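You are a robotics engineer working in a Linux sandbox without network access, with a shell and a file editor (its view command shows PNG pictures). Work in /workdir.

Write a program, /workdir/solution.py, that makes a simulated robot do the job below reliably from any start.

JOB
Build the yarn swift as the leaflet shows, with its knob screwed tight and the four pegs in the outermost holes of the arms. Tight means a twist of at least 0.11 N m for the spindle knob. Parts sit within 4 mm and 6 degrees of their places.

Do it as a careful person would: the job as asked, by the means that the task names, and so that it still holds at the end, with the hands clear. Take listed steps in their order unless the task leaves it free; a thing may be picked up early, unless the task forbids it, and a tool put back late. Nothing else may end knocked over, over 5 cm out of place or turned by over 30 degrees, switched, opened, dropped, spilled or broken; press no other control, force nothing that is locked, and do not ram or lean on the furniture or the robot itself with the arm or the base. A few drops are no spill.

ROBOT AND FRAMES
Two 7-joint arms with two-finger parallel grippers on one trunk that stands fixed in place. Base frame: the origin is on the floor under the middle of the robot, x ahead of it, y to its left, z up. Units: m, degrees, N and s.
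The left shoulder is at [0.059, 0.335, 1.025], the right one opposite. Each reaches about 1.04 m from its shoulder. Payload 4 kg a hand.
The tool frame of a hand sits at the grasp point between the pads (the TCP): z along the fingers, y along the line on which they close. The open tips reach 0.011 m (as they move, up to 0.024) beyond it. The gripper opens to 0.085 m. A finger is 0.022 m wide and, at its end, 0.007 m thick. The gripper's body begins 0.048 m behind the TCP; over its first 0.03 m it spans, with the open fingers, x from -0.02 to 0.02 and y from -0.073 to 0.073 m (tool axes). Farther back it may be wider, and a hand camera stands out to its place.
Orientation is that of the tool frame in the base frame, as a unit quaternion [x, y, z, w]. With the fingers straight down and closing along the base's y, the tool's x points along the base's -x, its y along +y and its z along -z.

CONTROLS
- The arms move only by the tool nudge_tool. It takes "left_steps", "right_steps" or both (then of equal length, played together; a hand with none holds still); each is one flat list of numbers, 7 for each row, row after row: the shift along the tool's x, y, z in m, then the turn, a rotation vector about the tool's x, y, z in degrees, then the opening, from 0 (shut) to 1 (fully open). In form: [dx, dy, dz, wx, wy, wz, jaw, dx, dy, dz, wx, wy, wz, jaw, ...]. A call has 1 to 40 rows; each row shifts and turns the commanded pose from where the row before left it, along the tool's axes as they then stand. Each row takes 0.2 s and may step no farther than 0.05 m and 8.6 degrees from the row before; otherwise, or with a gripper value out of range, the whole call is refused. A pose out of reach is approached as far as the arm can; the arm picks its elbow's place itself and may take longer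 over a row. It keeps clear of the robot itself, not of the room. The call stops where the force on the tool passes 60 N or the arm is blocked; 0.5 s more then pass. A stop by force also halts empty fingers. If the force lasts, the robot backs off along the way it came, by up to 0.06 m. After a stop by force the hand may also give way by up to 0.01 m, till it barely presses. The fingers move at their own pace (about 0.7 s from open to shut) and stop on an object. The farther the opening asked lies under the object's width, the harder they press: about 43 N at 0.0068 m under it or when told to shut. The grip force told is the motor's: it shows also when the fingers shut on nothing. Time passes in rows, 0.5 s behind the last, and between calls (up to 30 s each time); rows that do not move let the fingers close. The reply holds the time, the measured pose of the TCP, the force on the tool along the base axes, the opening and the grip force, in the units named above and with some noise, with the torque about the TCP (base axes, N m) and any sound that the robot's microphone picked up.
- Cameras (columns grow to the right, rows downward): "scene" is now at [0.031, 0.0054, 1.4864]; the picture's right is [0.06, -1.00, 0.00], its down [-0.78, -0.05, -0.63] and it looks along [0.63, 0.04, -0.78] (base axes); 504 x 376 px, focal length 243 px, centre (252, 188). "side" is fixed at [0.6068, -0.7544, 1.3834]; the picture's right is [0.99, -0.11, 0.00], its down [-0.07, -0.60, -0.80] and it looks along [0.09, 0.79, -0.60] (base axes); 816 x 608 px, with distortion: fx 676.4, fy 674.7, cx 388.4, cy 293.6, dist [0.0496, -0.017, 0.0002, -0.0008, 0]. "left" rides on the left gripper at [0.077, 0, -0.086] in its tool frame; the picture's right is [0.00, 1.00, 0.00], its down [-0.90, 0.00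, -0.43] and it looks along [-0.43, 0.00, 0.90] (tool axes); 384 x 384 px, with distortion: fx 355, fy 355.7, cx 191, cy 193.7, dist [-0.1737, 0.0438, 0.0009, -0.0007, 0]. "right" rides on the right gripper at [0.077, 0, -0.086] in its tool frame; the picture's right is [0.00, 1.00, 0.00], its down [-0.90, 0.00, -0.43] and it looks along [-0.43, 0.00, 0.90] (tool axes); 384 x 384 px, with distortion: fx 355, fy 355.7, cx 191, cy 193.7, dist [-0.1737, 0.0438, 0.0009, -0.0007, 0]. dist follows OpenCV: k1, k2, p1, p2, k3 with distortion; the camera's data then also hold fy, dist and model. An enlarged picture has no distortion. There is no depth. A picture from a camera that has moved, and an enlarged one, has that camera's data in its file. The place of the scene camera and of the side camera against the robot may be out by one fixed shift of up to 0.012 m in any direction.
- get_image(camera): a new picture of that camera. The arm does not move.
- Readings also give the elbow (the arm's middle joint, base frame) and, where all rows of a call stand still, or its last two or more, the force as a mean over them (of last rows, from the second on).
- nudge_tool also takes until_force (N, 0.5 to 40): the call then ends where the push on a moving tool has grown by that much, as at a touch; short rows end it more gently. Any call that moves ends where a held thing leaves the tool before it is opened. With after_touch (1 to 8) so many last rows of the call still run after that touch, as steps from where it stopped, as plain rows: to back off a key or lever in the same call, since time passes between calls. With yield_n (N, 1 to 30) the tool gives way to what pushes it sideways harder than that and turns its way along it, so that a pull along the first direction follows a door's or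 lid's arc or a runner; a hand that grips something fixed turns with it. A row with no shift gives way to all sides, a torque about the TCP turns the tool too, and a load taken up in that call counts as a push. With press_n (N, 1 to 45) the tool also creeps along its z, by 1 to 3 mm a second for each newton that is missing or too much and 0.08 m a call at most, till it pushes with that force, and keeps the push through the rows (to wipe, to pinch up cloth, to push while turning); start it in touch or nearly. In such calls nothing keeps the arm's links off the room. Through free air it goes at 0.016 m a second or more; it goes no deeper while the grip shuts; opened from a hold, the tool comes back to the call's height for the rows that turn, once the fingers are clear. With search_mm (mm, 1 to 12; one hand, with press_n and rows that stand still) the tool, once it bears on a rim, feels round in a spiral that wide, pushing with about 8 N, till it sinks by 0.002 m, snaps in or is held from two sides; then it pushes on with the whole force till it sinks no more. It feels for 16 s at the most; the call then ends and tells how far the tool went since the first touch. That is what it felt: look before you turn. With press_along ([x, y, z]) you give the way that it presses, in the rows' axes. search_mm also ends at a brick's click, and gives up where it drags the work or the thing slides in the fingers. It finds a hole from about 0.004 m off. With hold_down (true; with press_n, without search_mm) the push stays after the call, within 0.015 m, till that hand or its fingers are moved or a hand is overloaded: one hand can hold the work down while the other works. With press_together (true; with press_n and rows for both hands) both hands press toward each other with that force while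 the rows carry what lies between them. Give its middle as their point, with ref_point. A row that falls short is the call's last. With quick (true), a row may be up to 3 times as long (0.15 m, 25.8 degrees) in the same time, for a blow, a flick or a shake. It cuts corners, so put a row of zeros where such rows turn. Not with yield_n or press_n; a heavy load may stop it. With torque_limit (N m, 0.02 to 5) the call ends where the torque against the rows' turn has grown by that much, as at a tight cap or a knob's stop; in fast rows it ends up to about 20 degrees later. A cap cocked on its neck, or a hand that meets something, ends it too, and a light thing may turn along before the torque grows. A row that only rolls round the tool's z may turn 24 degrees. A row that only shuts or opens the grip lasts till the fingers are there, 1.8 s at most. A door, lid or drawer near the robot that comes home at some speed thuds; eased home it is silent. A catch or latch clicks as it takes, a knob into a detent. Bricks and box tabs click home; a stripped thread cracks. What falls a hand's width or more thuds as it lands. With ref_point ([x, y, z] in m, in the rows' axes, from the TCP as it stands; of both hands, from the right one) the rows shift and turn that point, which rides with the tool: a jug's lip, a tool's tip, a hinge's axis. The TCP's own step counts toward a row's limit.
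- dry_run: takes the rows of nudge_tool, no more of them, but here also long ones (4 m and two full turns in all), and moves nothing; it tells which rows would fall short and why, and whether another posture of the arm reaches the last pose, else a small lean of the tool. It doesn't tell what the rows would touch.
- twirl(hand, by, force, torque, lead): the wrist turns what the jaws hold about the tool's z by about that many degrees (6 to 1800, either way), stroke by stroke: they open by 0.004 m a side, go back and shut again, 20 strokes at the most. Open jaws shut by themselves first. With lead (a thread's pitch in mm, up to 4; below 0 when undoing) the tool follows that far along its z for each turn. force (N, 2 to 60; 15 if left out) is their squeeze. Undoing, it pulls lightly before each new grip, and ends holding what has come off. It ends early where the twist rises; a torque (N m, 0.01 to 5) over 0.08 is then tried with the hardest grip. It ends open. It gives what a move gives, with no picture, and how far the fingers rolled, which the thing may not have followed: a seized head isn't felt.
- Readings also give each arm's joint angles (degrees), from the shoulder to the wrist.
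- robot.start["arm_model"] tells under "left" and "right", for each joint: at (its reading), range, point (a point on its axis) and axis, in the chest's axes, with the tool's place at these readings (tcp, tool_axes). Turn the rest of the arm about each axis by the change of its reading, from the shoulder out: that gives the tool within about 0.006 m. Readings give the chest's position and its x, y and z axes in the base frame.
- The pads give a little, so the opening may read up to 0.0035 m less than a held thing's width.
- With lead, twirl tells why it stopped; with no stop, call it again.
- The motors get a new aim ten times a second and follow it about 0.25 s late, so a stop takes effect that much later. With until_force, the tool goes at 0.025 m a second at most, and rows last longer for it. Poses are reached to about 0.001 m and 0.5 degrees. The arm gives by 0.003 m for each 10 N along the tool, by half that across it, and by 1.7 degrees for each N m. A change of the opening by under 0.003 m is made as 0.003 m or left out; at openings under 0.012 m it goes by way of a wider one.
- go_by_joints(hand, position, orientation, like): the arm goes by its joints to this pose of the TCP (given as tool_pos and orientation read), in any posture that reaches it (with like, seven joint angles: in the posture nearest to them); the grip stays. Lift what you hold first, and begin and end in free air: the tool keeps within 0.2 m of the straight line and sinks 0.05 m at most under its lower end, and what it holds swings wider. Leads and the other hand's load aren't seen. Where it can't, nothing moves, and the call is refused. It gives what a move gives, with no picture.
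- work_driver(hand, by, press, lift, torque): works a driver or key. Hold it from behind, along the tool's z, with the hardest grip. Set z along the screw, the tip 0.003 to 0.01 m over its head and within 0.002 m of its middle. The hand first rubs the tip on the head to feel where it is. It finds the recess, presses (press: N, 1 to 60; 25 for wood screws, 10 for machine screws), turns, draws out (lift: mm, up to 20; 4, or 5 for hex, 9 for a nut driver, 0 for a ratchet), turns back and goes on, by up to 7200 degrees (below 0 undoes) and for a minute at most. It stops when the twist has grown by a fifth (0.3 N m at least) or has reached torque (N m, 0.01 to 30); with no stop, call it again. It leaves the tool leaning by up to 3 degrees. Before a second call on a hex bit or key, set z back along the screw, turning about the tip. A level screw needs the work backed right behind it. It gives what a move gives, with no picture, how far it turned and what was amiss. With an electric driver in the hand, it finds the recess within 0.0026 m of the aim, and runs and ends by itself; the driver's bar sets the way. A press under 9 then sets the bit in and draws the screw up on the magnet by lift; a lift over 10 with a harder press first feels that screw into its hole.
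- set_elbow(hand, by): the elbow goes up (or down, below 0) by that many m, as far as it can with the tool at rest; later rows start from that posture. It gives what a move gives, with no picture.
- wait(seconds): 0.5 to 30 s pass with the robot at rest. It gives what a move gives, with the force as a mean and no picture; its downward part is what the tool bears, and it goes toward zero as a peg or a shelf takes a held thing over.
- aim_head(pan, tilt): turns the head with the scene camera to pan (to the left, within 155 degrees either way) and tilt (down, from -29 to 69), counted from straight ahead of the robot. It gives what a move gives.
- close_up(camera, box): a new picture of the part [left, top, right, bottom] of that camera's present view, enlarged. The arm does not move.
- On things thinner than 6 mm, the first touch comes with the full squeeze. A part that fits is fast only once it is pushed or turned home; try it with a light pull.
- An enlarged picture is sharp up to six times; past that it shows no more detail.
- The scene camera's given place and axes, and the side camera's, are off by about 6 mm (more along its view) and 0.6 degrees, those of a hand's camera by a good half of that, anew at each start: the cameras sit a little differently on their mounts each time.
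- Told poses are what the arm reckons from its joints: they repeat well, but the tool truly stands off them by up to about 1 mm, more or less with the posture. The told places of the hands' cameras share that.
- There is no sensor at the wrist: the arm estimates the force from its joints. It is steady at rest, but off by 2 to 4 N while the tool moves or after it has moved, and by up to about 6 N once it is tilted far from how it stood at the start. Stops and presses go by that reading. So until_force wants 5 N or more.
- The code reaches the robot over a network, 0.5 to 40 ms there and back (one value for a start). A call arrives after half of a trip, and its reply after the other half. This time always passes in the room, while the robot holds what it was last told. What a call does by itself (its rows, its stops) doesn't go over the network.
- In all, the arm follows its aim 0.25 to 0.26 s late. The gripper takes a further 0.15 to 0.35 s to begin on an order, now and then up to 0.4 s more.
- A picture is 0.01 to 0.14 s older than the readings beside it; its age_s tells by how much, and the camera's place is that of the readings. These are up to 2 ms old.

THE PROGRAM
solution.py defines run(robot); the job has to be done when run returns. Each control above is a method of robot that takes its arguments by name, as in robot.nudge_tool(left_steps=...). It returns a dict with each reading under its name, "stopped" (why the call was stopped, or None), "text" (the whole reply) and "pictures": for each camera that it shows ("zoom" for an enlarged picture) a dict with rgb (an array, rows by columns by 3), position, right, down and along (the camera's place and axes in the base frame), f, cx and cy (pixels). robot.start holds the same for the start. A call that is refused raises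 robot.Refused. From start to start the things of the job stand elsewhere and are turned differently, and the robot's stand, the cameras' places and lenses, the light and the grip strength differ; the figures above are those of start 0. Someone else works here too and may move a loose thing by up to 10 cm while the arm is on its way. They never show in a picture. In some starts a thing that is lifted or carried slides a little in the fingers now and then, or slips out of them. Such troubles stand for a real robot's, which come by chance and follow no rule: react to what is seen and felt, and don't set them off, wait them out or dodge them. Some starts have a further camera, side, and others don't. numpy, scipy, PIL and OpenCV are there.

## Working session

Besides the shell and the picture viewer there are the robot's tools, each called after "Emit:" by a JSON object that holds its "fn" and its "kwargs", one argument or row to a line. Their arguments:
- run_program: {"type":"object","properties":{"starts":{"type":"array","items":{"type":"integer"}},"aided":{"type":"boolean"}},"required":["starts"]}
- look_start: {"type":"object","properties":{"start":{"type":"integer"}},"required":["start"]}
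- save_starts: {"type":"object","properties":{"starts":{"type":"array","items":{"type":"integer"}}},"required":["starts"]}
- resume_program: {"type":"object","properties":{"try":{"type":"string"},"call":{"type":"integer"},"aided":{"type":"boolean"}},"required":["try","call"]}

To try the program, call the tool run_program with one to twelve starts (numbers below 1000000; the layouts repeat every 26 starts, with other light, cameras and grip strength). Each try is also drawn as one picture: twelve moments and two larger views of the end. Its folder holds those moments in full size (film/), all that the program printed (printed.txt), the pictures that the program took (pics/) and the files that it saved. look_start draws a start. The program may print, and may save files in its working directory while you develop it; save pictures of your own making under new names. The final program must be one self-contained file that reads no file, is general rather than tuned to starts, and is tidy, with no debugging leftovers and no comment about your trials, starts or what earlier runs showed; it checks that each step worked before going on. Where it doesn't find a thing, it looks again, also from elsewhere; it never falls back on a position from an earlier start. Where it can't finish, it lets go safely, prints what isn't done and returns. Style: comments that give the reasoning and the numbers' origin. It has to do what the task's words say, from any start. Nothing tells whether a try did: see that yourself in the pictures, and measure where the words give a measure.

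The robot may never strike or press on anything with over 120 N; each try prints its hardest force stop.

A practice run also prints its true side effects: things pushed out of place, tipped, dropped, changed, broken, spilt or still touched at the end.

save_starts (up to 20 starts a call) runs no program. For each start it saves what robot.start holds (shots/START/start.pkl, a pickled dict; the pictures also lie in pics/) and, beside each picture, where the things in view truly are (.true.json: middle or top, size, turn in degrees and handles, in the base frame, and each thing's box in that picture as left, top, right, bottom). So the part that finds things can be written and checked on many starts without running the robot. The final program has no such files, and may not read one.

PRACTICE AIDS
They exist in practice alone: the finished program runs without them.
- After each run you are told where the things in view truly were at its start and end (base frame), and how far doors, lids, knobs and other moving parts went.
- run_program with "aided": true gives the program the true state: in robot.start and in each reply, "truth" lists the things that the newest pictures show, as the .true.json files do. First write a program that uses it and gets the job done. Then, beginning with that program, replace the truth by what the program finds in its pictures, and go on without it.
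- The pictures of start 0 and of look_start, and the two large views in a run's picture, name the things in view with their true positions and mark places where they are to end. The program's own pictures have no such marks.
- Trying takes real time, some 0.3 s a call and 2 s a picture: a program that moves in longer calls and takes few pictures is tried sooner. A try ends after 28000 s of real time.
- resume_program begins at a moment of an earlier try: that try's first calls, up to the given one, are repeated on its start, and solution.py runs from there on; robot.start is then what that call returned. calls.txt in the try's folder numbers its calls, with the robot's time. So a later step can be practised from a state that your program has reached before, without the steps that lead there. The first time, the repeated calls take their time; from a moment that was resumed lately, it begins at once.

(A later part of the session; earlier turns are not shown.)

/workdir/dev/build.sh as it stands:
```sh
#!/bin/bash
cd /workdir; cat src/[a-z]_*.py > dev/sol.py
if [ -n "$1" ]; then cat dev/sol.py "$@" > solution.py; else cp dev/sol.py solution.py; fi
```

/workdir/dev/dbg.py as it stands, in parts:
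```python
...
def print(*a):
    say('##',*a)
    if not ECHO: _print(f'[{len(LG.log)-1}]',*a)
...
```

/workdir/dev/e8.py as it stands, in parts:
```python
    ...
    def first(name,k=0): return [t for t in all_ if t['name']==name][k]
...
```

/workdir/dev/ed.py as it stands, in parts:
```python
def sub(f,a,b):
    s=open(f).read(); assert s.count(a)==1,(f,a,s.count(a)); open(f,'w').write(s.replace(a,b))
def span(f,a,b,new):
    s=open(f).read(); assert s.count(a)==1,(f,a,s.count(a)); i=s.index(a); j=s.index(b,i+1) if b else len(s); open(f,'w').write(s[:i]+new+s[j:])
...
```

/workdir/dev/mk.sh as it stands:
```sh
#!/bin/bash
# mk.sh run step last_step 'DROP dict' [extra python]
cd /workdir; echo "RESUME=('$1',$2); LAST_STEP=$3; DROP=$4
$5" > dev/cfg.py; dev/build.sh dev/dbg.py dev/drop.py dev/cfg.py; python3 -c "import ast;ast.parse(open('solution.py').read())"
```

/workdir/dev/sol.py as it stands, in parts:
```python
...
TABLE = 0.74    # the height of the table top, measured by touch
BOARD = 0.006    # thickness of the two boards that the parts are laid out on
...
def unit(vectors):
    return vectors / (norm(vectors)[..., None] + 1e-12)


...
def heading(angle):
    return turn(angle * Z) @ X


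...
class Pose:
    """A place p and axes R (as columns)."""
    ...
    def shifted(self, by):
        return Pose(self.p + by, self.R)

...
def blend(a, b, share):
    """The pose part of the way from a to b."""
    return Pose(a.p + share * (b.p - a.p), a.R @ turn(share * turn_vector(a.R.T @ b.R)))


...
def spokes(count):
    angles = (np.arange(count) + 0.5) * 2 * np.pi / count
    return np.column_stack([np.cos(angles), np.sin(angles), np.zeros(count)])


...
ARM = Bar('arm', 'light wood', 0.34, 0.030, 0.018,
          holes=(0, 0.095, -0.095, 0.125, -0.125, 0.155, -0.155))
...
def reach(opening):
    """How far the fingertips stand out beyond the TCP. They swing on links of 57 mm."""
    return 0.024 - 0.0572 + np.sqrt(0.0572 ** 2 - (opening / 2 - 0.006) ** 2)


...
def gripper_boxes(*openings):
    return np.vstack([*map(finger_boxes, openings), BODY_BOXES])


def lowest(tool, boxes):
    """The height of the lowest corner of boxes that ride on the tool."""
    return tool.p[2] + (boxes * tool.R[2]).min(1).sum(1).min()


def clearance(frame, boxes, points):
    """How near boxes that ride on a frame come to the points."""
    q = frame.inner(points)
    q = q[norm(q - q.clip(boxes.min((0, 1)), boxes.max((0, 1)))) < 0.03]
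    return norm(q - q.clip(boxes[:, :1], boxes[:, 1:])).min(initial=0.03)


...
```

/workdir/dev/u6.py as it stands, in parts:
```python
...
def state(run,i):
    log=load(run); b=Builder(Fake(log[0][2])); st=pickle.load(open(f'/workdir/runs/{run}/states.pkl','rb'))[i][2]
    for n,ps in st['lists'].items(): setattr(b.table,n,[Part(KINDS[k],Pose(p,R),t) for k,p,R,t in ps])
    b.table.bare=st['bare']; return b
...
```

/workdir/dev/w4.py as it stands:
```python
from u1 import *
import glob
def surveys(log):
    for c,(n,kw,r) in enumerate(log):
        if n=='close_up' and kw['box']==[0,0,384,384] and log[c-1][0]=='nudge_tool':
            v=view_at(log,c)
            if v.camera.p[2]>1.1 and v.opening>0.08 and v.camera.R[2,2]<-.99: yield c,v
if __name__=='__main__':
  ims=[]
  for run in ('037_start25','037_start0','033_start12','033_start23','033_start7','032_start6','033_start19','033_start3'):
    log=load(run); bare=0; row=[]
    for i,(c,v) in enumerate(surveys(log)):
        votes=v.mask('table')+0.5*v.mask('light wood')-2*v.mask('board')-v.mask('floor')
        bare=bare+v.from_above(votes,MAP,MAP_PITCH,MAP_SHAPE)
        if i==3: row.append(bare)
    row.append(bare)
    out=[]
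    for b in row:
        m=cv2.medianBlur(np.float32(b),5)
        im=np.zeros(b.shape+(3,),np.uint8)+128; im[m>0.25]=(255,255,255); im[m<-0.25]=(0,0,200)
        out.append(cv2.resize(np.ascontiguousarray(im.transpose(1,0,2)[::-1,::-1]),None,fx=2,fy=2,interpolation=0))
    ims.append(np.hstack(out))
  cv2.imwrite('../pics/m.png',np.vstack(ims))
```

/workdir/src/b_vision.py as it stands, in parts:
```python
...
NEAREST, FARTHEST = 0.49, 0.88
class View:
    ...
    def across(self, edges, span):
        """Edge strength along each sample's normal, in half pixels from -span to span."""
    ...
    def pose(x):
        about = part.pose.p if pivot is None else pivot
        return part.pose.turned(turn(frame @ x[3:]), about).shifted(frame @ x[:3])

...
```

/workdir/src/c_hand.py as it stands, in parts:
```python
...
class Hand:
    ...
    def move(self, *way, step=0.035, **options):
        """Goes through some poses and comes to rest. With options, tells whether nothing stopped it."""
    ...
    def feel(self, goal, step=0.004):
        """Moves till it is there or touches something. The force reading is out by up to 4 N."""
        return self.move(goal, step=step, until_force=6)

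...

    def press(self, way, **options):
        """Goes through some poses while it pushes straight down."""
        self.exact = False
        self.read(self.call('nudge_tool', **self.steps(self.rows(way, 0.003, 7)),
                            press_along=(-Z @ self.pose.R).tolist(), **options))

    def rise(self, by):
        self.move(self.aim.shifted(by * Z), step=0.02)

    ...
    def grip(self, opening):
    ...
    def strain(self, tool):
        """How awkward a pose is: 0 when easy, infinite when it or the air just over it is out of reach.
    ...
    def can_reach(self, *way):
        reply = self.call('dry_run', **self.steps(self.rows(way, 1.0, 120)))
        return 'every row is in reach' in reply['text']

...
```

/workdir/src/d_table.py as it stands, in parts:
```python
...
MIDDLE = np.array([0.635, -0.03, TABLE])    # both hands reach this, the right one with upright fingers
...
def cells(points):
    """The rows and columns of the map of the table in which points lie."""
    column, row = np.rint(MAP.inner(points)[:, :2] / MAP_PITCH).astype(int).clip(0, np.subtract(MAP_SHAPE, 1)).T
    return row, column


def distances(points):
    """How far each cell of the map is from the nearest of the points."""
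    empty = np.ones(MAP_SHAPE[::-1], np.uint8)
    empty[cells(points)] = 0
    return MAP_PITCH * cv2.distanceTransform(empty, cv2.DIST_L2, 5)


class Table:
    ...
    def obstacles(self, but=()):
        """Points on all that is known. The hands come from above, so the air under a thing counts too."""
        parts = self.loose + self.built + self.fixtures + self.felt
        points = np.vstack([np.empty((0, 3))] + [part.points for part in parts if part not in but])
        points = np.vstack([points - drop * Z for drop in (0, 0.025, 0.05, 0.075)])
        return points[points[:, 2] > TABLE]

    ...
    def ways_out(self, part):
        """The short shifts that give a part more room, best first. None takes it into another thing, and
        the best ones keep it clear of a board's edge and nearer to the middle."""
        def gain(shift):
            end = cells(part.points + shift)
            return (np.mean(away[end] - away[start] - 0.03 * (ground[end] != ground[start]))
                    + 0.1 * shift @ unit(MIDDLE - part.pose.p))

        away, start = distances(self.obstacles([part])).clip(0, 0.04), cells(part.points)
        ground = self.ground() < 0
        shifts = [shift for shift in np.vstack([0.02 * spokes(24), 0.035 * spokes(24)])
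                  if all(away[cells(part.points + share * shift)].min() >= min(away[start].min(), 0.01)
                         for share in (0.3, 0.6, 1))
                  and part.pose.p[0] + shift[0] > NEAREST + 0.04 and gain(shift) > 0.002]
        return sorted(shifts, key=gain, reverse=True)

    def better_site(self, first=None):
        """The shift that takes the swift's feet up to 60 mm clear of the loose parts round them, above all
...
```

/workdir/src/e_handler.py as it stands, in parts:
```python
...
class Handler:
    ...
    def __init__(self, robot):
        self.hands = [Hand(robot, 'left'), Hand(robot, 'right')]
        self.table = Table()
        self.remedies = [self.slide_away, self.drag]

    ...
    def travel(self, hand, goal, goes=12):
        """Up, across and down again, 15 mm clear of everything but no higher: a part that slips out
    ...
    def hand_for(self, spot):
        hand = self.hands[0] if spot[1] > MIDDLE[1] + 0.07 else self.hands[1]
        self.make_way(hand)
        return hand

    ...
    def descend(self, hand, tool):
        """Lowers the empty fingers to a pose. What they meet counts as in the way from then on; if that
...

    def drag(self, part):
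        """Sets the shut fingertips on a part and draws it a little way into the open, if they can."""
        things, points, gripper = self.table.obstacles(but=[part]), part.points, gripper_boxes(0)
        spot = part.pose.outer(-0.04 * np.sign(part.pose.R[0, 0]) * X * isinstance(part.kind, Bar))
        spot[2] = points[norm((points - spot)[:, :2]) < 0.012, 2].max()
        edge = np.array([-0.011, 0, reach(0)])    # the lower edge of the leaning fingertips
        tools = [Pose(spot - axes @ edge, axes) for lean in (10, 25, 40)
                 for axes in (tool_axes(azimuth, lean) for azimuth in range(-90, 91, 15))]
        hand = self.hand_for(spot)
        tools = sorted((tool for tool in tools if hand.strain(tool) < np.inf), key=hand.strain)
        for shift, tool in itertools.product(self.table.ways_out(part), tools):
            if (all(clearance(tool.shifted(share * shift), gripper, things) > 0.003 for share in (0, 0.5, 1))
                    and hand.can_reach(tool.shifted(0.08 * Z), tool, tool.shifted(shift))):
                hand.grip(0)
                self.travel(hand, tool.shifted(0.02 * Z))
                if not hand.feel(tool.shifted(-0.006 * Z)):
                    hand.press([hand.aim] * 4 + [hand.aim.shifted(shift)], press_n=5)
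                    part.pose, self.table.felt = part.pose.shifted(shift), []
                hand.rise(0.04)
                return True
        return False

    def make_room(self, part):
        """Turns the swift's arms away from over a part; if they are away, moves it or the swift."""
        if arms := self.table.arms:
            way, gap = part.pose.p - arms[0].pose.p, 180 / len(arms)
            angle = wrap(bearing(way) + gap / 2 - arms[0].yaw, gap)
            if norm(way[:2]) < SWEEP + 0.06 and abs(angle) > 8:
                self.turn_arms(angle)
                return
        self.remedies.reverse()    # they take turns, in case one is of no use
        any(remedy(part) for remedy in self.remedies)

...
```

```bash
cd /workdir && dev/build.sh && python3 -c "import solution; print('ok')" && cat dev/u6.py && cat dev/w5.py && cat dev/u1.py && ls runs | tail -30
```

```text
ok
from u1 import *
import time
class Fake:
    Refused=ValueError
    def __init__(s,st): s.start=st
    def dry_run(s,**k): return {'text':'every row is in reach'}
KINDS={k.name:k for k in (*KIT,RACK,UNSEEN)}
def state(run,i):
    log=load(run); b=Builder(Fake(log[0][2])); st=pickle.load(open(f'/workdir/runs/{run}/states.pkl','rb'))[i][2]
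    for n,ps in st['lists'].items(): setattr(b.table,n,[Part(KINDS[k],Pose(p,R),t) for k,p,R,t in ps])
    b.table.bare=st['bare']; return b
def desc(t): return (t[1].name,round(float(bearing(np.cross(Z,t[2].R[:,1])))),round(float(np.degrees(np.arcsin(t[2].R[2,0])))),round(t[3],3))
if __name__=='__main__':
    b=state('027_start18',3); T=b.table
    print([(p.kind.name,p.pose.p*1000,p.tilt) for p in T.loose],T.skew)
    for p in T.loose:
        t=time.process_time(); print(T.better_site(p)*1000,time.process_time()-t)
    p=T.loose[0]; sh=T.better_site(p); T.move_swift(0*Z,-T.skew,LOWER_ARM)
    passing=[T.obstacles(but=T.built)-s*sh for s in(.5,1)]
    for f in T.feet: print([desc(t) for t in takings(f,SLIDING_GRIPS,b.hands,np.vstack([T.obstacles([f]),*passing]))])
    T.move_swift(sh)
    for a in range(0,90,15):
        print(a,[len(takings(p,GRIPS[PEG]+MOVING_GRIPS[PEG],b.hands,T.obstacles([p]))) for p in T.loose],T.better_site(p)*1000); T.move_swift(0*Z,15,LOWER_ARM)
from u6 import *
from w4 import surveys
import sys
def full(run,i):
    b=state(run,i); T=b.table; log=load(run); T.bare=Table().bare
    upto=pickle.load(open(f'/workdir/runs/{run}/states.pkl','rb'))[i][1]
    for c,v in surveys(log):
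        if c<upto: T.bare+=v.from_above(v.mask('table')+0.5*v.mask('light wood')-2*v.mask('board')-v.mask('floor'),MAP,MAP_PITCH,MAP_SHAPE)
    rack=T.fixtures[0]; T.loose=[p for p in T.loose if p.kind is not PEG]+[Part(PEG,Pose(rack.pose.outer([x,0,0])*(X+Y)+.80*Z)) for x in(-.0855,-.0285,.0285,.0855)]
    return b
if __name__=='__main__':
  g=np.random.default_rng(int(sys.argv[1]))
  for run in ('033_start4','033_start12','033_start23'):
   for i,kind,h in((3,SPACER,.027),(4,WASHER,.045),(8,KNOB,.092)):
    b0=full(run,i); res=[]
    for n in range(8):
        import copy; b=Builder(b0.hands[0].robot); T=b.table
        for a in('loose','built','fixtures'): setattr(T,a,[Part(p.kind,p.pose,p.trust) for p in getattr(b0.table,a)])
        T.bare=b0.table.bare; T.loose.remove([p for p in T.loose if p.kind is kind][0]); th=np.vstack([p.points for p in T.loose+T.built+T.fixtures]); 
        b.make_way=lambda *a:None
        while 1:
            tilt=g.choice([0,90,90,90,180] if kind is KNOB else [0,90,90] if kind is SPACER else [0,0,30,55]); yaw=g.uniform(-180,180)
            if kind is SPACER and tilt: yaw=g.uniform(90,270)
            R=turn(yaw*Z)@turn(tilt*Y); p=np.array([g.uniform(.53,.85),g.uniform(-.45,.1),0])
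            onb=T.bare[cells([p])][0]<-.25; p[2]=TABLE+BOARD*onb-(kind.body@R.T)[:,2].min(); part=Part(kind,Pose(p,R))
            d=norm(th[norm(th-p)<.1][:,None]-part.points).min(initial=1)
            if d>.003 and (d<.012 or n%2): break
        T.loose.append(part); seat=Pose(T.built[0].pose.p+h*Z); t=time.process_time(); things=T.obstacles([part])
        if b.plan(part,seat,takings(part,GRIPS[kind],b.hands,things),things): r='direct'
        elif (s:=b.stopover(part,seat)): r='via tilt %d'%Part(kind,s).tilt
        else: r='NONE %d'%len(takings(part,GRIPS[kind]+MOVING_GRIPS[kind],b.hands,things))
        near=min(T.loose[:-1]+T.built+T.fixtures,key=lambda q:norm(q.points-p).min())
        print(run,kind.name,(p*1000).round(),tilt,round(yaw),near.kind.name,round(d,3),r,'%.0fs'%(time.process_time()-t),flush=True)
import sys; sys.path.insert(0,'/workdir/dev')
from sol import *
import pickle
np.set_printoptions(precision=2,suppress=True,linewidth=170)
def load(d): return pickle.load(open(f'/workdir/runs/{d}/log.pkl','rb'))
def view_at(log,c,mount=None):
    n,kw,r=log[c]; h=kw['camera']; p=dict(r['pictures']['zoom']); p['rgb']=cv2.imdecode(p['rgb'],1)
    k=c
    while h+'_tool_pos' not in log[k][2]: k-=1
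    q=log[k][2]; pose=Pose(q[h+'_tool_pos'],Rotation.from_quat(q[h+'_orientation']).as_matrix())
    return View(p,pose,mount or CAMERA,q[h+'_opening'])
if __name__=='__main__':
    log=load('020_start0')
    print(log[0][2]['arm_model']['left']['range'], log[0][2]['arm_model']['right']['range'])
    # pad/finger brightness across full pictures
    for d in('020_start0','020_start6'):
        log=load(d); out=[]
        for c,(n,kw,r) in enumerate(log):
            if n=='close_up' and kw['box']==[0,0,384,384] and kw['camera']=='right':
                v=view_at(log,c); v.mask(None); r_,g,b=np.log(v.rgb+4).transpose(2,0,1); t=np.dstack([g,r_-g,b-g])
                out.append((c,round(float(v.camera.p[2]),2),np.median(t[v.free&(g>np.median(g[v.free]))],0)))
        for o in out[::3]: print(*o,end=' | ')
        print()
    log=load('020_start0'); print([l for l in open('/workdir/runs/020_start0/detail.txt') if 'mount' in l])
def truth(log,c,name):
    t=log[c][2]['truth']; t=t['things'] if isinstance(t,dict) else t
    return [(x['centre'],x['yaw'],x['tilt']) for x in t if name in x['name']]
032_start6
033_start10
033_start12
033_start16
033_start17
033_start19
033_start20
033_start22
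033_start23
033_start24
033_start3
033_start4
033_start7
034_start23
035_start23
036_start23
037_start0
037_start1
037_start13
037_start2
037_start25
037_start5
037_start8
037_start9
038_start0
038_start1
038_start13
038_start2
038_start4
038_start8
```

```bash
cd /workdir && grep -n ">>>>" runs/038_start0/detail.txt; tail -40 runs/038_start0/detail.txt | cut -c1-220
```

```text
1:[0 0s] >>>> step 0 first look resume at 0
8:[43 59s] >>>> step 1 spindle foot resume at 42
19:[81 111s] >>>> step 2 cross foot resume at 79
38:[138 193s] >>>> step 3 spacer resume at 136
69:[234 325s] >>>> step 4 washer resume at 232
84:[278 380s] >>>> step 5 arm resume at 276
[430 576s]   stock armv669,335 arm687,294 was795,-335 kno671,-335 peg729,-254 peg671,-254 peg786,-255 peg613,-254
[430 576s]   plan arm [687.1 294.  754.8] tilt 0.0 q 0.94 yaw 1.4 | err [-0.9  1.  -0.2] tilt 0 yaw 1.0 None
[430 576s] ## arm: the fingers had no room to grip it
[438 589s]   swift spindle foot [634.3 -29.1 752. ] tilt 0.0 q 1.00 yaw 90.2 | err [ 0.3 -0.1 -0. ] tilt 0 yaw -90.0
[447 598s]   inspect arm [634.1 -26.9 816.4] tilt 0.0 q 0.00 yaw 133.5 | err [ -53.9 -319.9   61.4] tilt 0 yaw 1.0
[447 598s] == confirm arm False
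[455 609s]   stock armv669,335 arm687,294 was795,-335 kno671,-335 peg729,-254 peg671,-254 peg786,-255 peg613,-254
[455 609s]   plan arm [687.2 294.1 754.9] tilt 0.0 q 0.94 yaw 1.4 | err [-0.8  1.1 -0.1] tilt 0 yaw 1.0 None
[455 609s] ## arm: the fingers had no room to grip it
[463 622s]   swift spindle foot [633.8 -28.9 752. ] tilt 0.0 q 1.00 yaw 90.2 | err [-0.2  0.1 -0. ] tilt 0 yaw -90.0
[472 630s]   inspect arm [634.1 -27.2 811. ] tilt 0.0 q 0.00 yaw 134.0 | err [ -53.9 -320.2   56. ] tilt 0 yaw 1.0
[472 630s] == confirm arm False
[480 641s]   stock arm687,294 armv669,335 was795,-335 kno671,-335 peg729,-254 peg671,-254 peg786,-255 peg613,-254
[480 641s]   plan arm [687.1 293.9 754.8] tilt 0.0 q 0.94 yaw 1.5 | err [-0.9  0.9 -0.2] tilt 0 yaw 1.0 None
[480 641s] ## arm: the fingers had no room to grip it
[488 654s]   swift spindle foot [633.8 -28.9 752. ] tilt 0.0 q 1.00 yaw 90.1 | err [-0.2  0.1 -0. ] tilt 0 yaw -90.0
[497 662s]   inspect arm [634.  -27.2 810.7] tilt 0.0 q 0.00 yaw 134.2 | err [ -54.  -320.2   55.7] tilt 0 yaw 1.0
[497 662s] == confirm arm False
[505 673s]   stock armv669,335 arm687,294 was795,-335 kno671,-335 peg729,-254 peg671,-254 peg786,-255 peg613,-254
[505 673s]   plan arm [687.4 293.8 754.8] tilt 0.0 q 0.93 yaw 1.4 | err [-0.6  0.8 -0.2] tilt 0 yaw 1.0 None
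[505 673s] ## arm: the fingers had no room to grip it
[513 686s]   swift spindle foot [633.9 -29.1 752. ] tilt 0.0 q 1.00 yaw 90.1 | err [-0.1 -0.1 -0. ] tilt 0 yaw -90.0
[522 694s]   inspect arm [634.2 -27.3 811.1] tilt 0.0 q 0.00 yaw 134.2 | err [ -53.8 -320.3   56.1] tilt 0 yaw 1.0
[522 694s] == confirm arm False
[530 705s]   stock armv669,335 arm688,294 was795,-335 kno671,-335 peg729,-254 peg671,-254 peg786,-255 peg613,-254
[530 705s]   plan arm [687.5 293.9 755. ] tilt 0.0 q 0.94 yaw 1.5 | err [-0.5  0.9 -0. ] tilt 0 yaw 1.0 None
[530 705s] ## arm: the fingers had no room to grip it
[538 718s]   swift spindle foot [633.7 -29.3 752. ] tilt 0.0 q 1.00 yaw 90.2 | err [-0.3 -0.3 -0. ] tilt 0 yaw -90.0
[547 727s]   inspect arm [634.1 -26.8 816.1] tilt 0.0 q 0.00 yaw 134.8 | err [ -53.9 -319.8   61.1] tilt 0 yaw 1.0
[547 727s] == confirm arm False
[555 737s]   stock arm687,294 armv669,335 was795,-335 kno671,-335 peg729,-254 peg671,-254 peg786,-255 peg613,-254
[555 737s]   plan arm [687. 294. 755.] tilt 0.0 q 0.95 yaw 1.5 | err [-1.  1. -0.] tilt 0 yaw 1.0 None
[555 737s] ## arm: the fingers had no room to grip it
[563 750s]   swift spindle foot [634.2 -28.8 752. ] tilt 0.0 q 1.00 yaw 90.2 | err [ 0.2  0.2 -0. ] tilt 0 yaw -90.0
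[572 759s]   inspect arm [634.1 -26.1 810. ] tilt 0.0 q 0.00 yaw 134.0 | err [ -53.9 -319.1   55. ] tilt 0 yaw 1.0
[572 759s] == confirm arm False
[580 769s]   stock armv669,335 arm687,294 was795,-335 kno671,-335 peg729,-254 peg671,-254 peg786,-255 peg613,-254
[580 769s]   plan arm [687.  293.8 755. ] tilt 0.0 q 0.93 yaw 1.5 | err [-1.   0.8 -0. ] tilt 0 yaw 1.0 None
[580 769s] ## arm: the fingers had no room to grip it
[580 769s] ## Gave up at: arm. Not built in: 2 x arm, 1 x washer, 1 x knob, 4 x peg.
```

```bash
cd /workdir && sed -n 84,112p runs/038_start0/detail.txt | cut -c1-220; cat runs/038_start0/calls.txt | sed -n 274,320p | cut -c1-120
```

```text
[278 380s] >>>> step 5 arm resume at 276
[286 390s]   stock arm687,294 armv685,360 was795,-335 kno671,-335 peg729,-254 peg671,-254 peg786,-255 peg613,-254
[287 390s]   plan arm [686.7 293.5 755.1] tilt 0.0 q 0.94 yaw 1.5 | err [-1.3  0.5  0.1] tilt 0 yaw 1.0 ('left', 2, 22, np.float64(0.05), '->', -45, 22)
[296 402s]   plan arm [687.7 293.4 755.3] tilt 0.0 q 0.98 yaw 1.5 | err [-0.3  0.4  0.3] tilt 0 yaw 1.0 ('left', 1, 22, np.float64(0.05), '->', -45, 22)
[299 407s]    stop: stopped in row 8 (left hand): the force on the tool changed by as much
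[299 407s]   feel False [ 0.3  0.5 12.2] F [-0.1, 0.7, 2.6]
[299 407s] ## arm: the fingers met something on their way down
[307 416s]   stock arm687,294 armv669,335 was795,-335 kno671,-335 peg729,-254 peg671,-254 peg786,-255 peg613,-254
[313 427s]   swift spindle foot [633.9 -29.  752. ] tilt 0.0 q 1.00 yaw 90.2 | err [-0.1  0.  -0. ] tilt 0 yaw -90.0
[322 436s]   inspect arm [633.9 -27.1 814.5] tilt 0.0 q 0.00 yaw 134.0 | err [ -54.1 -320.1   59.5] tilt 0 yaw 1.0
[322 436s] == confirm arm False
[330 446s]   stock armv669,335 arm687,294 was795,-335 kno671,-335 peg729,-254 peg671,-254 peg786,-255 peg613,-254
[330 446s]   plan arm [687.2 293.7 754.9] tilt 0.0 q 0.94 yaw 1.4 | err [-0.8  0.7 -0.1] tilt 0 yaw 1.0 None
[330 446s] ## arm: the fingers had no room to grip it
[338 459s]   swift spindle foot [633.8 -29.2 752. ] tilt 0.0 q 1.00 yaw 90.1 | err [-0.2 -0.2 -0. ] tilt 0 yaw -90.0
[347 468s]   inspect arm [633.9 -27.  810.8] tilt 0.0 q 0.00 yaw 134.0 | err [ -54.1 -320.    55.8] tilt 0 yaw 1.0
[347 468s] == confirm arm False
[355 479s]   stock armv669,335 arm687,294 was795,-335 kno671,-335 peg729,-254 peg671,-254 peg786,-255 peg613,-254
[355 479s]   plan arm [687.3 293.9 754.8] tilt 0.0 q 0.94 yaw 1.4 | err [-0.7  0.9 -0.2] tilt 0 yaw 1.0 None
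[355 479s] ## arm: the fingers had no room to grip it
[363 492s]   swift spindle foot [634.2 -28.9 752. ] tilt 0.0 q 1.00 yaw 90.1 | err [ 0.2  0.1 -0. ] tilt 0 yaw -90.0
[372 501s]   inspect arm [634.6 -28.7 808.4] tilt 0.0 q 0.00 yaw 134.8 | err [ -53.4 -321.7   53.4] tilt 0 yaw 1.0
[372 501s] == confirm arm False
[380 511s]   stock armv669,335 arm687,294 was795,-335 kno671,-335 peg729,-254 peg671,-254 peg786,-255 peg613,-254
[380 511s]   plan arm [687.2 294.  754.9] tilt 0.0 q 0.94 yaw 1.4 | err [-0.8  1.  -0.1] tilt 0 yaw 1.0 None
[380 511s] ## arm: the fingers had no room to grip it
[388 524s]   swift spindle foot [633.6 -29.2 752. ] tilt 0.0 q 1.00 yaw 90.1 | err [-0.4 -0.2 -0. ] tilt 0 yaw -90.0
[397 533s]   inspect arm [634.1 -27.1 812.3] tilt 0.0 q 0.00 yaw 134.9 | err [ -53.9 -320.1   57.3] tilt 0 yaw 1.0
[397 533s] == confirm arm False
274 377.5 s nudge_tool
275 377.5 s close_up
276 379.6 s nudge_tool
277 379.6 s close_up
278 379.8 s close_up
279 384.3 s nudge_tool
280 385.4 s nudge_tool
281 386.3 s go_by_joints
282 389.2 s nudge_tool
283 390.5 s nudge_tool
284 390.5 s close_up
285 390.9 s close_up
286 391.3 s close_up
287 391.9 s dry_run
288 393.0 s nudge_tool
289 393.8 s go_by_joints
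290 397.4 s nudge_tool
291 397.4 s close_up
292 398.5 s nudge_tool
293 399.3 s go_by_joints
294 401.5 s nudge_tool
295 401.5 s close_up
296 401.7 s dry_run
297 403.2 s nudge_tool
298 405.2 s nudge_tool
299 407.3 s nudge_tool
300 409.3 s nudge_tool
301 410.1 s go_by_joints
302 412.0 s nudge_tool
303 414.3 s nudge_tool
304 415.7 s nudge_tool
305 415.7 s close_up
306 416.0 s close_up
307 416.4 s close_up
308 419.5 s nudge_tool
309 420.6 s nudge_tool
310 421.4 s go_by_joints
311 425.4 s nudge_tool
312 426.7 s nudge_tool
313 426.7 s close_up
314 428.3 s nudge_tool
315 429.1 s go_by_joints
316 431.6 s nudge_tool
317 431.6 s close_up
318 432.8 s nudge_tool
319 433.6 s go_by_joints
320 435.7 s nudge_tool
```

```bash
cd /workdir && dev/mk.sh 038_start0 5 6 "{}" && cat > dev/x1.py <<'E'
from u6 import *
b=state('038_start0',5); T=b.table
arms=[p for p in T.loose if p.kind is ARM]
for a in arms:
    print(a.pose.p,a.yaw,a.flipped)
v=[a for a in arms if a.flipped][0]; v.pose=Pose([.669,.335,v.pose.p[2]],v.pose.R)
u=[a for a in arms if not a.flipped][0]
t=time.process_time(); w=T.ways_out(u); print(np.array(w[:5])*1000,time.process_time()-t)
E
cd dev && python3 x1.py
```

```text
[0.69 0.36 0.76] 1.47574918951887 True
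[0.69 0.29 0.75] 1.4390370439681375 False
[[  2.61 -19.83   0.  ]
 [ -2.61 -19.83   0.  ]
 [ -7.65 -18.48   0.  ]
 [  7.65 -18.48   0.  ]
 [  4.57 -34.7    0.  ]] 0.016926351999999922
```

Emit:
{"fn": "resume_program", "kwargs": {
  "try": "038_start0",
  "call": 304,
  "aided": true
}}

```text
start 0: the program ran to its end; ended at 894 s after 353 calls; force stops 0; side effects: none; picture: runs/039_start0/film.png
truly, at the start (base frame, m): spindle foot middle [0.678, -0.037, 0.789], turned 156.0 degrees; cross foot middle [0.69, 0.225, 0.758], turned 1.0 degrees; spindle spacer middle [0.536, -0.324, 0.755], turned 141.0 degrees; nylon washer middle [0.735, -0.335, 0.757], turned -90.0 degrees; nylon washer middle [0.795, -0.335, 0.757], turned -90.0 degrees; swift arm middle [0.688, 0.293, 0.755], turned 1.0 degrees; swift arm middle [0.687, 0.359, 0.755], turned 1.0 degrees; yarn peg middle [0.615, -0.255, 0.792], turned -90.0 degrees; yarn peg middle [0.672, -0.255, 0.792], turned -90.0 degrees; yarn peg middle [0.729, -0.255, 0.792], turned -90.0 degrees; yarn peg middle [0.786, -0.255, 0.792], turned -90.0 degrees; spindle knob middle [0.672, -0.335, 0.757], turned 0.0 degrees; arm board middle [0.688, 0.293, 0.743], turned -89.0 degrees; peg board middle [0.7, -0.295, 0.751], turned -90.0 degrees
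truly, at the end (base frame, m): spindle foot middle [0.634, -0.029, 0.789], turned -90.0 degrees; cross foot middle [0.634, -0.029, 0.752], turned 0.0 degrees; spindle spacer middle [0.635, -0.029, 0.779], turned 144.0 degrees; nylon washer middle [0.634, -0.028, 0.797], turned -105.0 degrees; nylon washer middle [0.795, -0.335, 0.757], turned -90.0 degrees; swift arm middle [0.688, 0.291, 0.755], turned 1.0 degrees; swift arm middle [0.67, 0.334, 0.755], turned 1.0 degrees; yarn peg middle [0.615, -0.255, 0.792], turned -90.0 degrees; yarn peg middle [0.672, -0.255, 0.792], turned -90.0 degrees; yarn peg middle [0.729, -0.255, 0.792], turned -90.0 degrees; yarn peg middle [0.786, -0.255, 0.792], turned -90.0 degrees; spindle knob middle [0.672, -0.335, 0.757], turned 0.0 degrees; arm board middle [0.688, 0.293, 0.743], turned -89.0 degrees; peg board middle [0.7, -0.295, 0.751], turned -90.0 degrees
[13] arm: the fingers had no room to grip it
[52] arm: the fingers had no room to grip it
[91] arm: the fingers had no room to grip it
[130] arm: the fingers had no room to grip it
[169] arm: the fingers had no room to grip it
[200] arm: the fingers had no room to grip it
[225] arm: the fingers had no room to grip it
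[250] arm: the fingers had no room to grip it
[275] arm: the fingers had no room to grip it
[300] arm: the fingers had no room to grip it
[325] arm: the fingers had no room to grip it
[350] arm: the fingers had no room to grip it
[350] Gave up at: arm. Not built in: 2 x arm, 1 x washer, 1 x knob, 4 x peg.
calls 354 clock 894.0 cpu 35
```

```bash
cd /workdir && head -70 runs/039_start0/detail.txt | cut -c1-200; cat runs/039_start0/calls.txt | sed -n 1,40p | cut -c1-100 | head -5
```

```text
[0 0s] >>>> step 5 arm resume at 0
[7 422s]   stock armv669,335 arm687,294 was795,-335 kno671,-335 peg729,-254 peg671,-254 peg786,-255 peg613,-254
[7 422s]   plan arm [687.  293.7 755.1] tilt 0.0 q 0.94 yaw 1.4 | err [-1.   0.7  0.1] tilt 0 yaw 1.0 None
[11 431s]    stop: stopped in row 8 (left hand): the force on the tool changed by as much
[11 431s]   feel False [-0.4  0.   6.2] F [-1.1, -1.2, 2.5]
[12 435s]   pressed [649.  257.6 785.5] [-1.2, -2.1, 0.8]
[13 436s]   drag True arm [682.5 259.  755.1] tilt 0.0 q 0.94 yaw 1.4 | err [ -5.5 -34.    0.1] tilt 0 yaw 1.0
[13 436s] ## arm: the fingers had no room to grip it
[21 445s]   stock arm688,293 armv669,334 was795,-335 kno671,-335 peg729,-254 peg671,-254 peg786,-255 peg613,-254
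[27 456s]   swift spindle foot [633.2 -28.7 752. ] tilt 0.0 q 1.00 yaw 90.2 | err [-0.8  0.3 -0. ] tilt 0 yaw -90.0
[36 465s]   inspect arm [633.7 -26.7 808.5] tilt 0.0 q 0.00 yaw 134.8 | err [ -54.3 -318.7   53.5] tilt 0 yaw 1.0
[36 465s] == confirm arm False
[44 476s]   stock armv669,335 arm687,293 was795,-335 kno671,-335 peg729,-254 peg671,-254 peg786,-255 peg613,-254
[44 476s]   plan arm [687.1 293.2 754.9] tilt 0.0 q 0.93 yaw 1.4 | err [-0.9  1.2 -0.1] tilt 0 yaw 1.0 None
[50 487s]    stop: stopped in row 8 (left hand): the force on the tool changed by as much
[50 487s]   feel False [-0.2  0.3  6.2] F [-0.5, 0.2, 1.1]
[51 490s]   pressed [648.8 257.6 783.5] [0.1, -0.3, 0.7]
[52 492s]   drag True arm [682.6 258.5 754.9] tilt 0.0 q 0.93 yaw 1.4 | err [ -5.4 -33.5  -0.1] tilt 0 yaw 1.0
[52 492s] ## arm: the fingers had no room to grip it
[60 500s]   stock arm688,292 armv670,334 was795,-335 kno671,-335 peg729,-254 peg671,-254 peg786,-255 peg613,-254
[66 511s]   swift spindle foot [633.  -29.2 752. ] tilt 0.0 q 1.00 yaw 90.2 | err [-1.  -0.2 -0. ] tilt 0 yaw -90.0
[75 520s]   inspect arm [633.7 -28.4 808.3] tilt 0.0 q 0.00 yaw 134.8 | err [ -54.3 -320.4   53.3] tilt 0 yaw 1.0
[75 520s] == confirm arm False
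[83 531s]   stock armv669,334 arm687,292 was795,-335 kno671,-335 peg729,-254 peg671,-254 peg786,-255 peg613,-254
[83 531s]   plan arm [687.3 291.9 754.6] tilt 0.0 q 0.93 yaw 1.3 | err [-0.7 -0.1 -0.4] tilt 0 yaw 1.0 None
[89 541s]    stop: stopped in row 8 (left hand): the force on the tool changed by as much
[89 541s]   feel False [-0.2  0.   6.1] F [0.2, -1.2, 2.3]
[90 545s]   pressed [649.8 255.9 784.3] [0.7, -0.5, 2.5]
[91 546s]   drag True arm [682.7 257.2 754.6] tilt 0.0 q 0.93 yaw 1.3 | err [ -5.3 -34.8  -0.4] tilt 0 yaw 1.0
[91 546s] ## arm: the fingers had no room to grip it
[99 555s]   stock arm687,293 armv669,334 was795,-335 kno671,-335 peg729,-254 peg671,-254 peg786,-255 peg613,-254
[105 566s]   swift spindle foot [633.9 -29.  752. ] tilt 0.0 q 1.00 yaw 90.2 | err [-0.1 -0.  -0. ] tilt 0 yaw -90.0
[114 575s]   inspect arm [634.1 -27.3 809.8] tilt 0.0 q 0.00 yaw 134.4 | err [ -53.9 -319.3   54.8] tilt 0 yaw 1.0
[114 575s] == confirm arm False
[122 585s]   stock armv669,334 arm687,293 was795,-335 kno671,-335 peg729,-254 peg671,-254 peg786,-255 peg613,-254
[122 585s]   plan arm [686.6 292.8 754.7] tilt 0.0 q 0.93 yaw 1.3 | err [-1.4  0.8 -0.3] tilt 0 yaw 1.0 None
[128 596s]    stop: stopped in row 8 (left hand): the force on the tool changed by as much
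[128 596s]   feel False [-0.2  0.   6.1] F [-1.0, -1.0, 2.4]
[129 600s]   pressed [648.  257.  786.4] [-0.5, -0.3, 2.0]
[130 601s]   drag True arm [682.  258.1 754.7] tilt 0.0 q 0.93 yaw 1.3 | err [ -6.  -33.9  -0.3] tilt 0 yaw 1.0
[130 601s] ## arm: the fingers had no room to grip it
[138 610s]   stock arm687,292 armv669,334 was795,-335 kno671,-335 peg729,-254 peg671,-254 peg786,-255 peg613,-254
[144 620s]   swift spindle foot [633.9 -29.  752. ] tilt 0.0 q 1.00 yaw 90.2 | err [-0.1 -0.  -0. ] tilt 0 yaw -90.0
[153 629s]   inspect arm [634.2 -27.1 812.9] tilt 0.0 q 0.00 yaw 134.4 | err [ -53.8 -319.1   57.9] tilt 0 yaw 1.0
[153 629s] == confirm arm False
[161 640s]   stock armv669,335 arm687,293 was795,-335 kno671,-335 peg729,-254 peg671,-254 peg786,-255 peg613,-254
[161 640s]   plan arm [687.1 292.5 755. ] tilt 0.0 q 0.94 yaw 1.2 | err [-0.9  0.5 -0. ] tilt 0 yaw 1.0 None
[167 651s]    stop: stopped in row 8 (left hand): the force on the tool changed by as much
[167 651s]   feel False [0.  0.6 6.2] F [0.1, -1.7, 1.5]
[168 653s]   pressed [652.7 272.4 790.2] [2.0, 0.3, 5.4]
[169 655s]   drag True arm [684.5 272.7 755. ] tilt 0.0 q 0.94 yaw 1.2 | err [ -3.5 -19.3  -0. ] tilt 0 yaw 1.0
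[169 655s] ## arm: the fingers had no room to grip it
[177 663s]   stock arm687,292 armv669,334 was795,-335 kno671,-335 peg729,-254 peg671,-254 peg786,-255 peg613,-254
[183 674s]   swift spindle foot [634.2 -29.1 752. ] tilt 0.0 q 1.00 yaw 90.2 | err [ 0.2 -0.1 -0. ] tilt 0 yaw -90.0
[192 683s]   inspect arm [634.1 -27.3 810.4] tilt 0.0 q 0.00 yaw 134.2 | err [ -53.9 -318.3   55.4] tilt 0 yaw 1.0
[192 683s] == confirm arm False
[200 693s]   stock armv669,334 arm687,292 was795,-335 kno671,-335 peg729,-254 peg671,-254 peg786,-255 peg613,-254
[200 693s]   plan arm [686.5 291.6 754.7] tilt 0.0 q 0.94 yaw 1.3 | err [-1.5  0.6 -0.3] tilt 0 yaw 1.0 None
[200 693s]   drag False arm [686.5 291.6 754.7] tilt 0.0 q 0.94 yaw 1.3 | err [-1.5  0.6 -0.3] tilt 0 yaw 1.0
[200 693s] ## arm: the fingers had no room to grip it
[208 706s]   swift spindle foot [634.  -28.8 752. ] tilt 0.0 q 1.00 yaw 90.2 | err [-0.   0.2 -0. ] tilt 0 yaw -90.0
[217 715s]   inspect arm [634.3 -27.3 810. ] tilt 0.0 q 0.00 yaw 134.4 | err [ -53.7 -318.3   55. ] tilt 0 yaw 1.0
[217 715s] == confirm arm False
[225 726s]   stock armv668,334 arm686,292 was795,-335 kno671,-335 peg729,-254 peg671,-254 peg786,-255 peg613,-254
[225 726s]   plan arm [686.5 291.7 754.7] tilt 0.0 q 0.94 yaw 1.3 | err [-1.5  0.7 -0.3] tilt 0 yaw 1.0 None
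[225 726s]   drag False arm [686.5 291.7 754.7] tilt 0.0 q 0.94 yaw 1.3 | err [-1.5  0.7 -0.3] tilt 0 yaw 1.0
[225 726s] ## arm: the fingers had no room to grip it
[233 739s]   swift spindle foot [633.9 -29.1 752. ] tilt 0.0 q 1.00 yaw 90.2 | err [-0.1 -0.1 -0. ] tilt 0 yaw -90.0
[242 748s]   inspect arm [634.  -26.8 816.3] tilt 0.0 q 0.00 yaw 133.5 | err [ -54.  -317.8   61.3] tilt 0 yaw 1.0
[242 748s] == confirm arm False
1 8.4 s go_by_joints
2 16.6 s go_by_joints
3 18.3 s nudge_tool
4 19.6 s nudge_tool
5 19.6 s close_up
```

View /workdir/runs/039_start0/film.png

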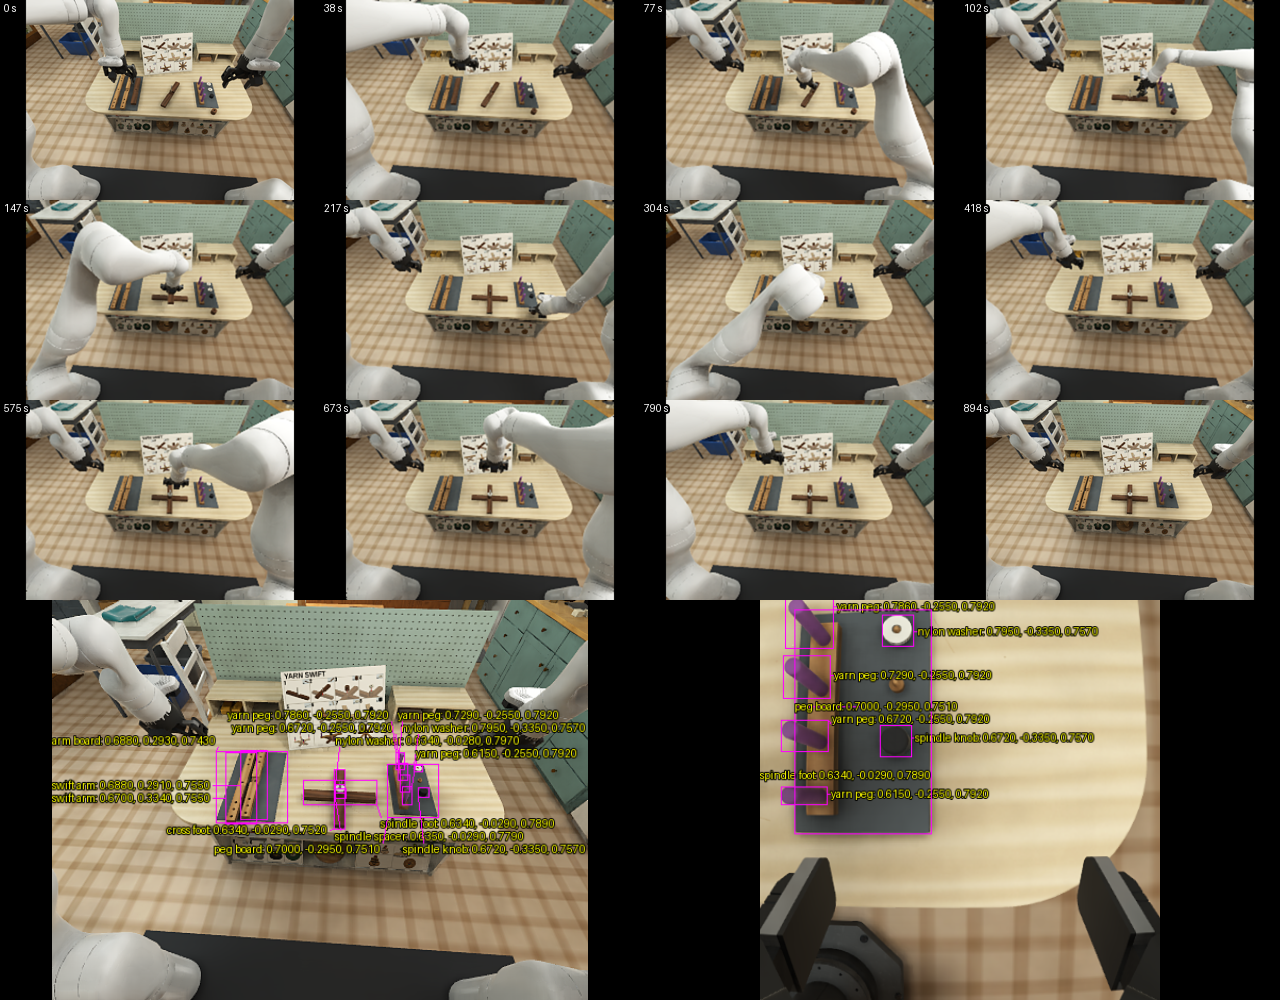

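```bash
cd /workdir && cat dev/ed.py && PYTHONPATH=dev python3 - <<'E'
from ed import *
span(E,"    def drag(self, part):","    def make_room(self, part):",'''    def push(self, part):
        """Pushes a part a little way into the open with the shut fingertips, if they find room behind it."""
        table, points, gripper = self.table, part.points, gripper_boxes(0)
        things, hand = table.obstacles(but=[part]), self.hand_for(part.pose.p)
        # The fingertips pass just over the boards, unless the part lies higher or is too flat for that.
        level = np.clip(TABLE + BOARD + 0.002, points[:, 2].min() + 0.0015, points[:, 2].max() - 0.004)
        tools = [Pose(part.pose.p - reach(0) * axes[:, 2], axes) for lean in (10, 25, 40)
                 for axes in (tool_axes(azimuth, lean) for azimuth in range(-90, 91, 15))]
        tools = sorted((tool.shifted((level - lowest(tool, gripper)) * Z) for tool in tools), key=hand.strain)
        for shift, tool in itertools.product(table.ways_out(part), tools):
            way = unit(shift)
            begin = tool.shifted((((points - part.pose.p) @ way).min() - 0.02) * way)
            end = begin.shifted(shift + 0.008 * way)
            if (hand.strain(begin) + hand.strain(end) < np.inf and clearance(begin, gripper, points) > 0.003
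                    and all(clearance(blend(begin, end, share), gripper, things) > 0.003 for share in (0, 0.5, 1))
                    and hand.can_reach(begin.shifted(0.08 * Z), begin, end)):
                hand.grip(0)
                self.travel(hand, begin.shifted(0.05 * Z))
                self.descend(hand, begin)
                hand.feel(hand.aim.shifted(end.p - begin.p))
                hand.move(hand.aim.shifted(-0.005 * way))
                hand.rise(0.05)
                part.pose, table.felt = part.pose.shifted(shift), []
                return True
        return False

''')
sub(E,"[self.slide_away, self.drag]","[self.slide_away, self.push]")
span(C,"    def press(self, way, **options):","    def rise(self, by):","")
sub(D,'''        shifts = [shift for shift in np.vstack([0.02 * spokes(24), 0.035 * spokes(24)])
''','''        # A bar would spin unless it is pushed along or across.
        ways = [heading(part.yaw + angle) for angle in range(0, 360, 90 if isinstance(part.kind, Bar) else 15)]
        shifts = [shift for shift in (length * way for length in (0.02, 0.035, 0.06) for way in ways)
''')
E
sed -i 's/^after(Builder,.drag.*$/after(Builder,"push",lambda r,b,p:say("  push",r,versus(p)))/; /^after(Hand,.press/d' dev/dbg.py
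grep -n "def ways_out" -A20 src/d_table.py; dev/mk.sh 038_start0 5 6 "{}"; cd dev; cat >> x1.py <<'E'
print(np.array(w)*1000)
E
python3 x1.py
```

```text
def sub(f,a,b):
    s=open(f).read(); assert s.count(a)==1,(f,a,s.count(a)); open(f,'w').write(s.replace(a,b))
def span(f,a,b,new):
    s=open(f).read(); assert s.count(a)==1,(f,a,s.count(a)); i=s.index(a); j=s.index(b,i+1) if b else len(s); open(f,'w').write(s[:i]+new+s[j:])
A,B,C,D,E,F=['/workdir/src/'+n for n in ('a_parts.py','b_vision.py','c_hand.py','d_table.py','e_handler.py','f_builder.py')]
132:    def ways_out(self, part):
133-        """The short shifts that give a part more room, best first. None takes it into another thing, and
134-        the best ones keep it clear of a board's edge and nearer to the middle."""
135-        def gain(shift):
136-            end = cells(part.points + shift)
137-            return (np.mean(away[end] - away[start] - 0.03 * (ground[end] != ground[start]))
138-                    + 0.1 * shift @ unit(MIDDLE - part.pose.p))
139-
140-        away, start = distances(self.obstacles([part])).clip(0, 0.04), cells(part.points)
141-        ground = self.ground() < 0
142-        # A bar would spin unless it is pushed along or across.
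143-        ways = [heading(part.yaw + angle) for angle in range(0, 360, 90 if isinstance(part.kind, Bar) else 15)]
144-        shifts = [shift for shift in (length * way for length in (0.02, 0.035, 0.06) for way in ways)
145-                  if all(away[cells(part.points + share * shift)].min() >= min(away[start].min(), 0.01)
146-                         for share in (0.3, 0.6, 1))
147-                  and part.pose.p[0] + shift[0] > NEAREST + 0.04 and gain(shift) > 0.002]
148-        return sorted(shifts, key=gain, reverse=True)
149-
150-    def better_site(self, first=None):
151-        """The shift that takes the swift's feet up to 60 mm clear of the loose parts round them, above all
152-        of the given one, and otherwise keeps the swift in the middle."""
[0.69 0.36 0.76] 1.47574918951887 True
[0.69 0.29 0.75] 1.4390370439681375 False
[[  0.5  -19.99   0.  ]
 [  0.88 -34.99   0.  ]
 [  1.51 -59.98   0.  ]] 0.005993138000000009
[[  0.5  -19.99   0.  ]
 [  0.88 -34.99   0.  ]
 [  1.51 -59.98   0.  ]]
```

```bash
cd /workdir && PYTHONPATH=dev python3 - <<'E'
from ed import *
span(D,"    def ways_out(self, part):","    def better_site(",'''    def ways_out(self, part):
        """The short shifts that give a part more room, best first. None takes it into another thing, and
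        the best ones keep it clear of a board's edge and take it nearer to the middle."""
        def room(shift):
            return away[cells(part.points + shift)]

        def merit(shift):
            crossing = ground[cells(part.points + shift)] != ground[cells(part.points)]
            return room(shift).mean() - 0.03 * crossing.mean() + 0.1 * shift @ unit(MIDDLE - part.pose.p)

        away, ground = distances(self.obstacles([part])).clip(0, 0.04), self.ground() < 0
        # A bar would spin unless it is pushed along or across.
        ways = [heading(part.yaw + angle) for angle in range(0, 360, 90 if isinstance(part.kind, Bar) else 15)]
        shifts = [shift for shift in (length * way for length in (0.02, 0.035, 0.06) for way in ways)
                  if all(room(share * shift).all() >= room(0).all() for share in (0.3, 0.6, 1))
                  and room(shift).mean() > room(0).mean() + 0.002 and part.pose.p[0] + shift[0] > NEAREST + 0.04]
        return sorted(shifts, key=merit, reverse=True)

''')
E
dev/mk.sh 038_start0 5 6 "{}"; cd dev; python3 x1.py
```

```text
[0.69 0.36 0.76] 1.47574918951887 True
[0.69 0.29 0.75] 1.4390370439681375 False
[[  0.5  -19.99   0.  ]
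 [  0.88 -34.99   0.  ]
 [  1.51 -59.98   0.  ]
 [ 59.98   1.51   0.  ]] 0.007618136999999914
[[  0.5  -19.99   0.  ]
 [  0.88 -34.99   0.  ]
 [  1.51 -59.98   0.  ]
 [ 59.98   1.51   0.  ]]
```

Emit:
{"fn": "resume_program", "kwargs": {
  "try": "038_start0",
  "call": 304,
  "aided": true
}}

```text
start 0: the program ran to its end; ended at 783 s after 283 calls; force stops 0; side effects: none; picture: runs/040_start0/film.png
truly, at the start (base frame, m): spindle foot middle [0.678, -0.037, 0.789], turned 156.0 degrees; cross foot middle [0.69, 0.225, 0.758], turned 1.0 degrees; spindle spacer middle [0.536, -0.324, 0.755], turned 141.0 degrees; nylon washer middle [0.735, -0.335, 0.757], turned -90.0 degrees; nylon washer middle [0.795, -0.335, 0.757], turned -90.0 degrees; swift arm middle [0.688, 0.293, 0.755], turned 1.0 degrees; swift arm middle [0.687, 0.359, 0.755], turned 1.0 degrees; yarn peg middle [0.615, -0.255, 0.792], turned -90.0 degrees; yarn peg middle [0.672, -0.255, 0.792], turned -90.0 degrees; yarn peg middle [0.729, -0.255, 0.792], turned -90.0 degrees; yarn peg middle [0.786, -0.255, 0.792], turned -90.0 degrees; spindle knob middle [0.672, -0.335, 0.757], turned 0.0 degrees; arm board middle [0.688, 0.293, 0.743], turned -89.0 degrees; peg board middle [0.7, -0.295, 0.751], turned -90.0 degrees
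truly, at the end (base frame, m): spindle foot middle [0.634, -0.029, 0.789], turned -90.0 degrees; cross foot middle [0.634, -0.029, 0.752], turned 0.0 degrees; spindle spacer middle [0.635, -0.029, 0.779], turned 144.0 degrees; nylon washer middle [0.634, -0.028, 0.797], turned -105.0 degrees; nylon washer middle [0.795, -0.335, 0.757], turned -90.0 degrees; swift arm middle [0.688, 0.293, 0.755], turned 1.0 degrees; swift arm middle [0.67, 0.334, 0.755], turned 1.0 degrees; yarn peg middle [0.615, -0.255, 0.792], turned -90.0 degrees; yarn peg middle [0.672, -0.255, 0.792], turned -90.0 degrees; yarn peg middle [0.729, -0.255, 0.792], turned -90.0 degrees; yarn peg middle [0.786, -0.255, 0.792], turned -90.0 degrees; spindle knob middle [0.672, -0.335, 0.757], turned 0.0 degrees; arm board middle [0.688, 0.293, 0.743], turned -89.0 degrees; peg board middle [0.7, -0.295, 0.751], turned -90.0 degrees
[7] arm: the fingers had no room to grip it
[30] arm: the fingers had no room to grip it
[55] arm: the fingers had no room to grip it
[80] arm: the fingers had no room to grip it
[105] arm: the fingers had no room to grip it
[130] arm: the fingers had no room to grip it
[155] arm: the fingers had no room to grip it
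[180] arm: the fingers had no room to grip it
[205] arm: the fingers had no room to grip it
[230] arm: the fingers had no room to grip it
[255] arm: the fingers had no room to grip it
[280] arm: the fingers had no room to grip it
[280] Gave up at: arm. Not built in: 2 x arm, 1 x washer, 1 x knob, 4 x peg.
calls 284 clock 782.8 cpu 28
```

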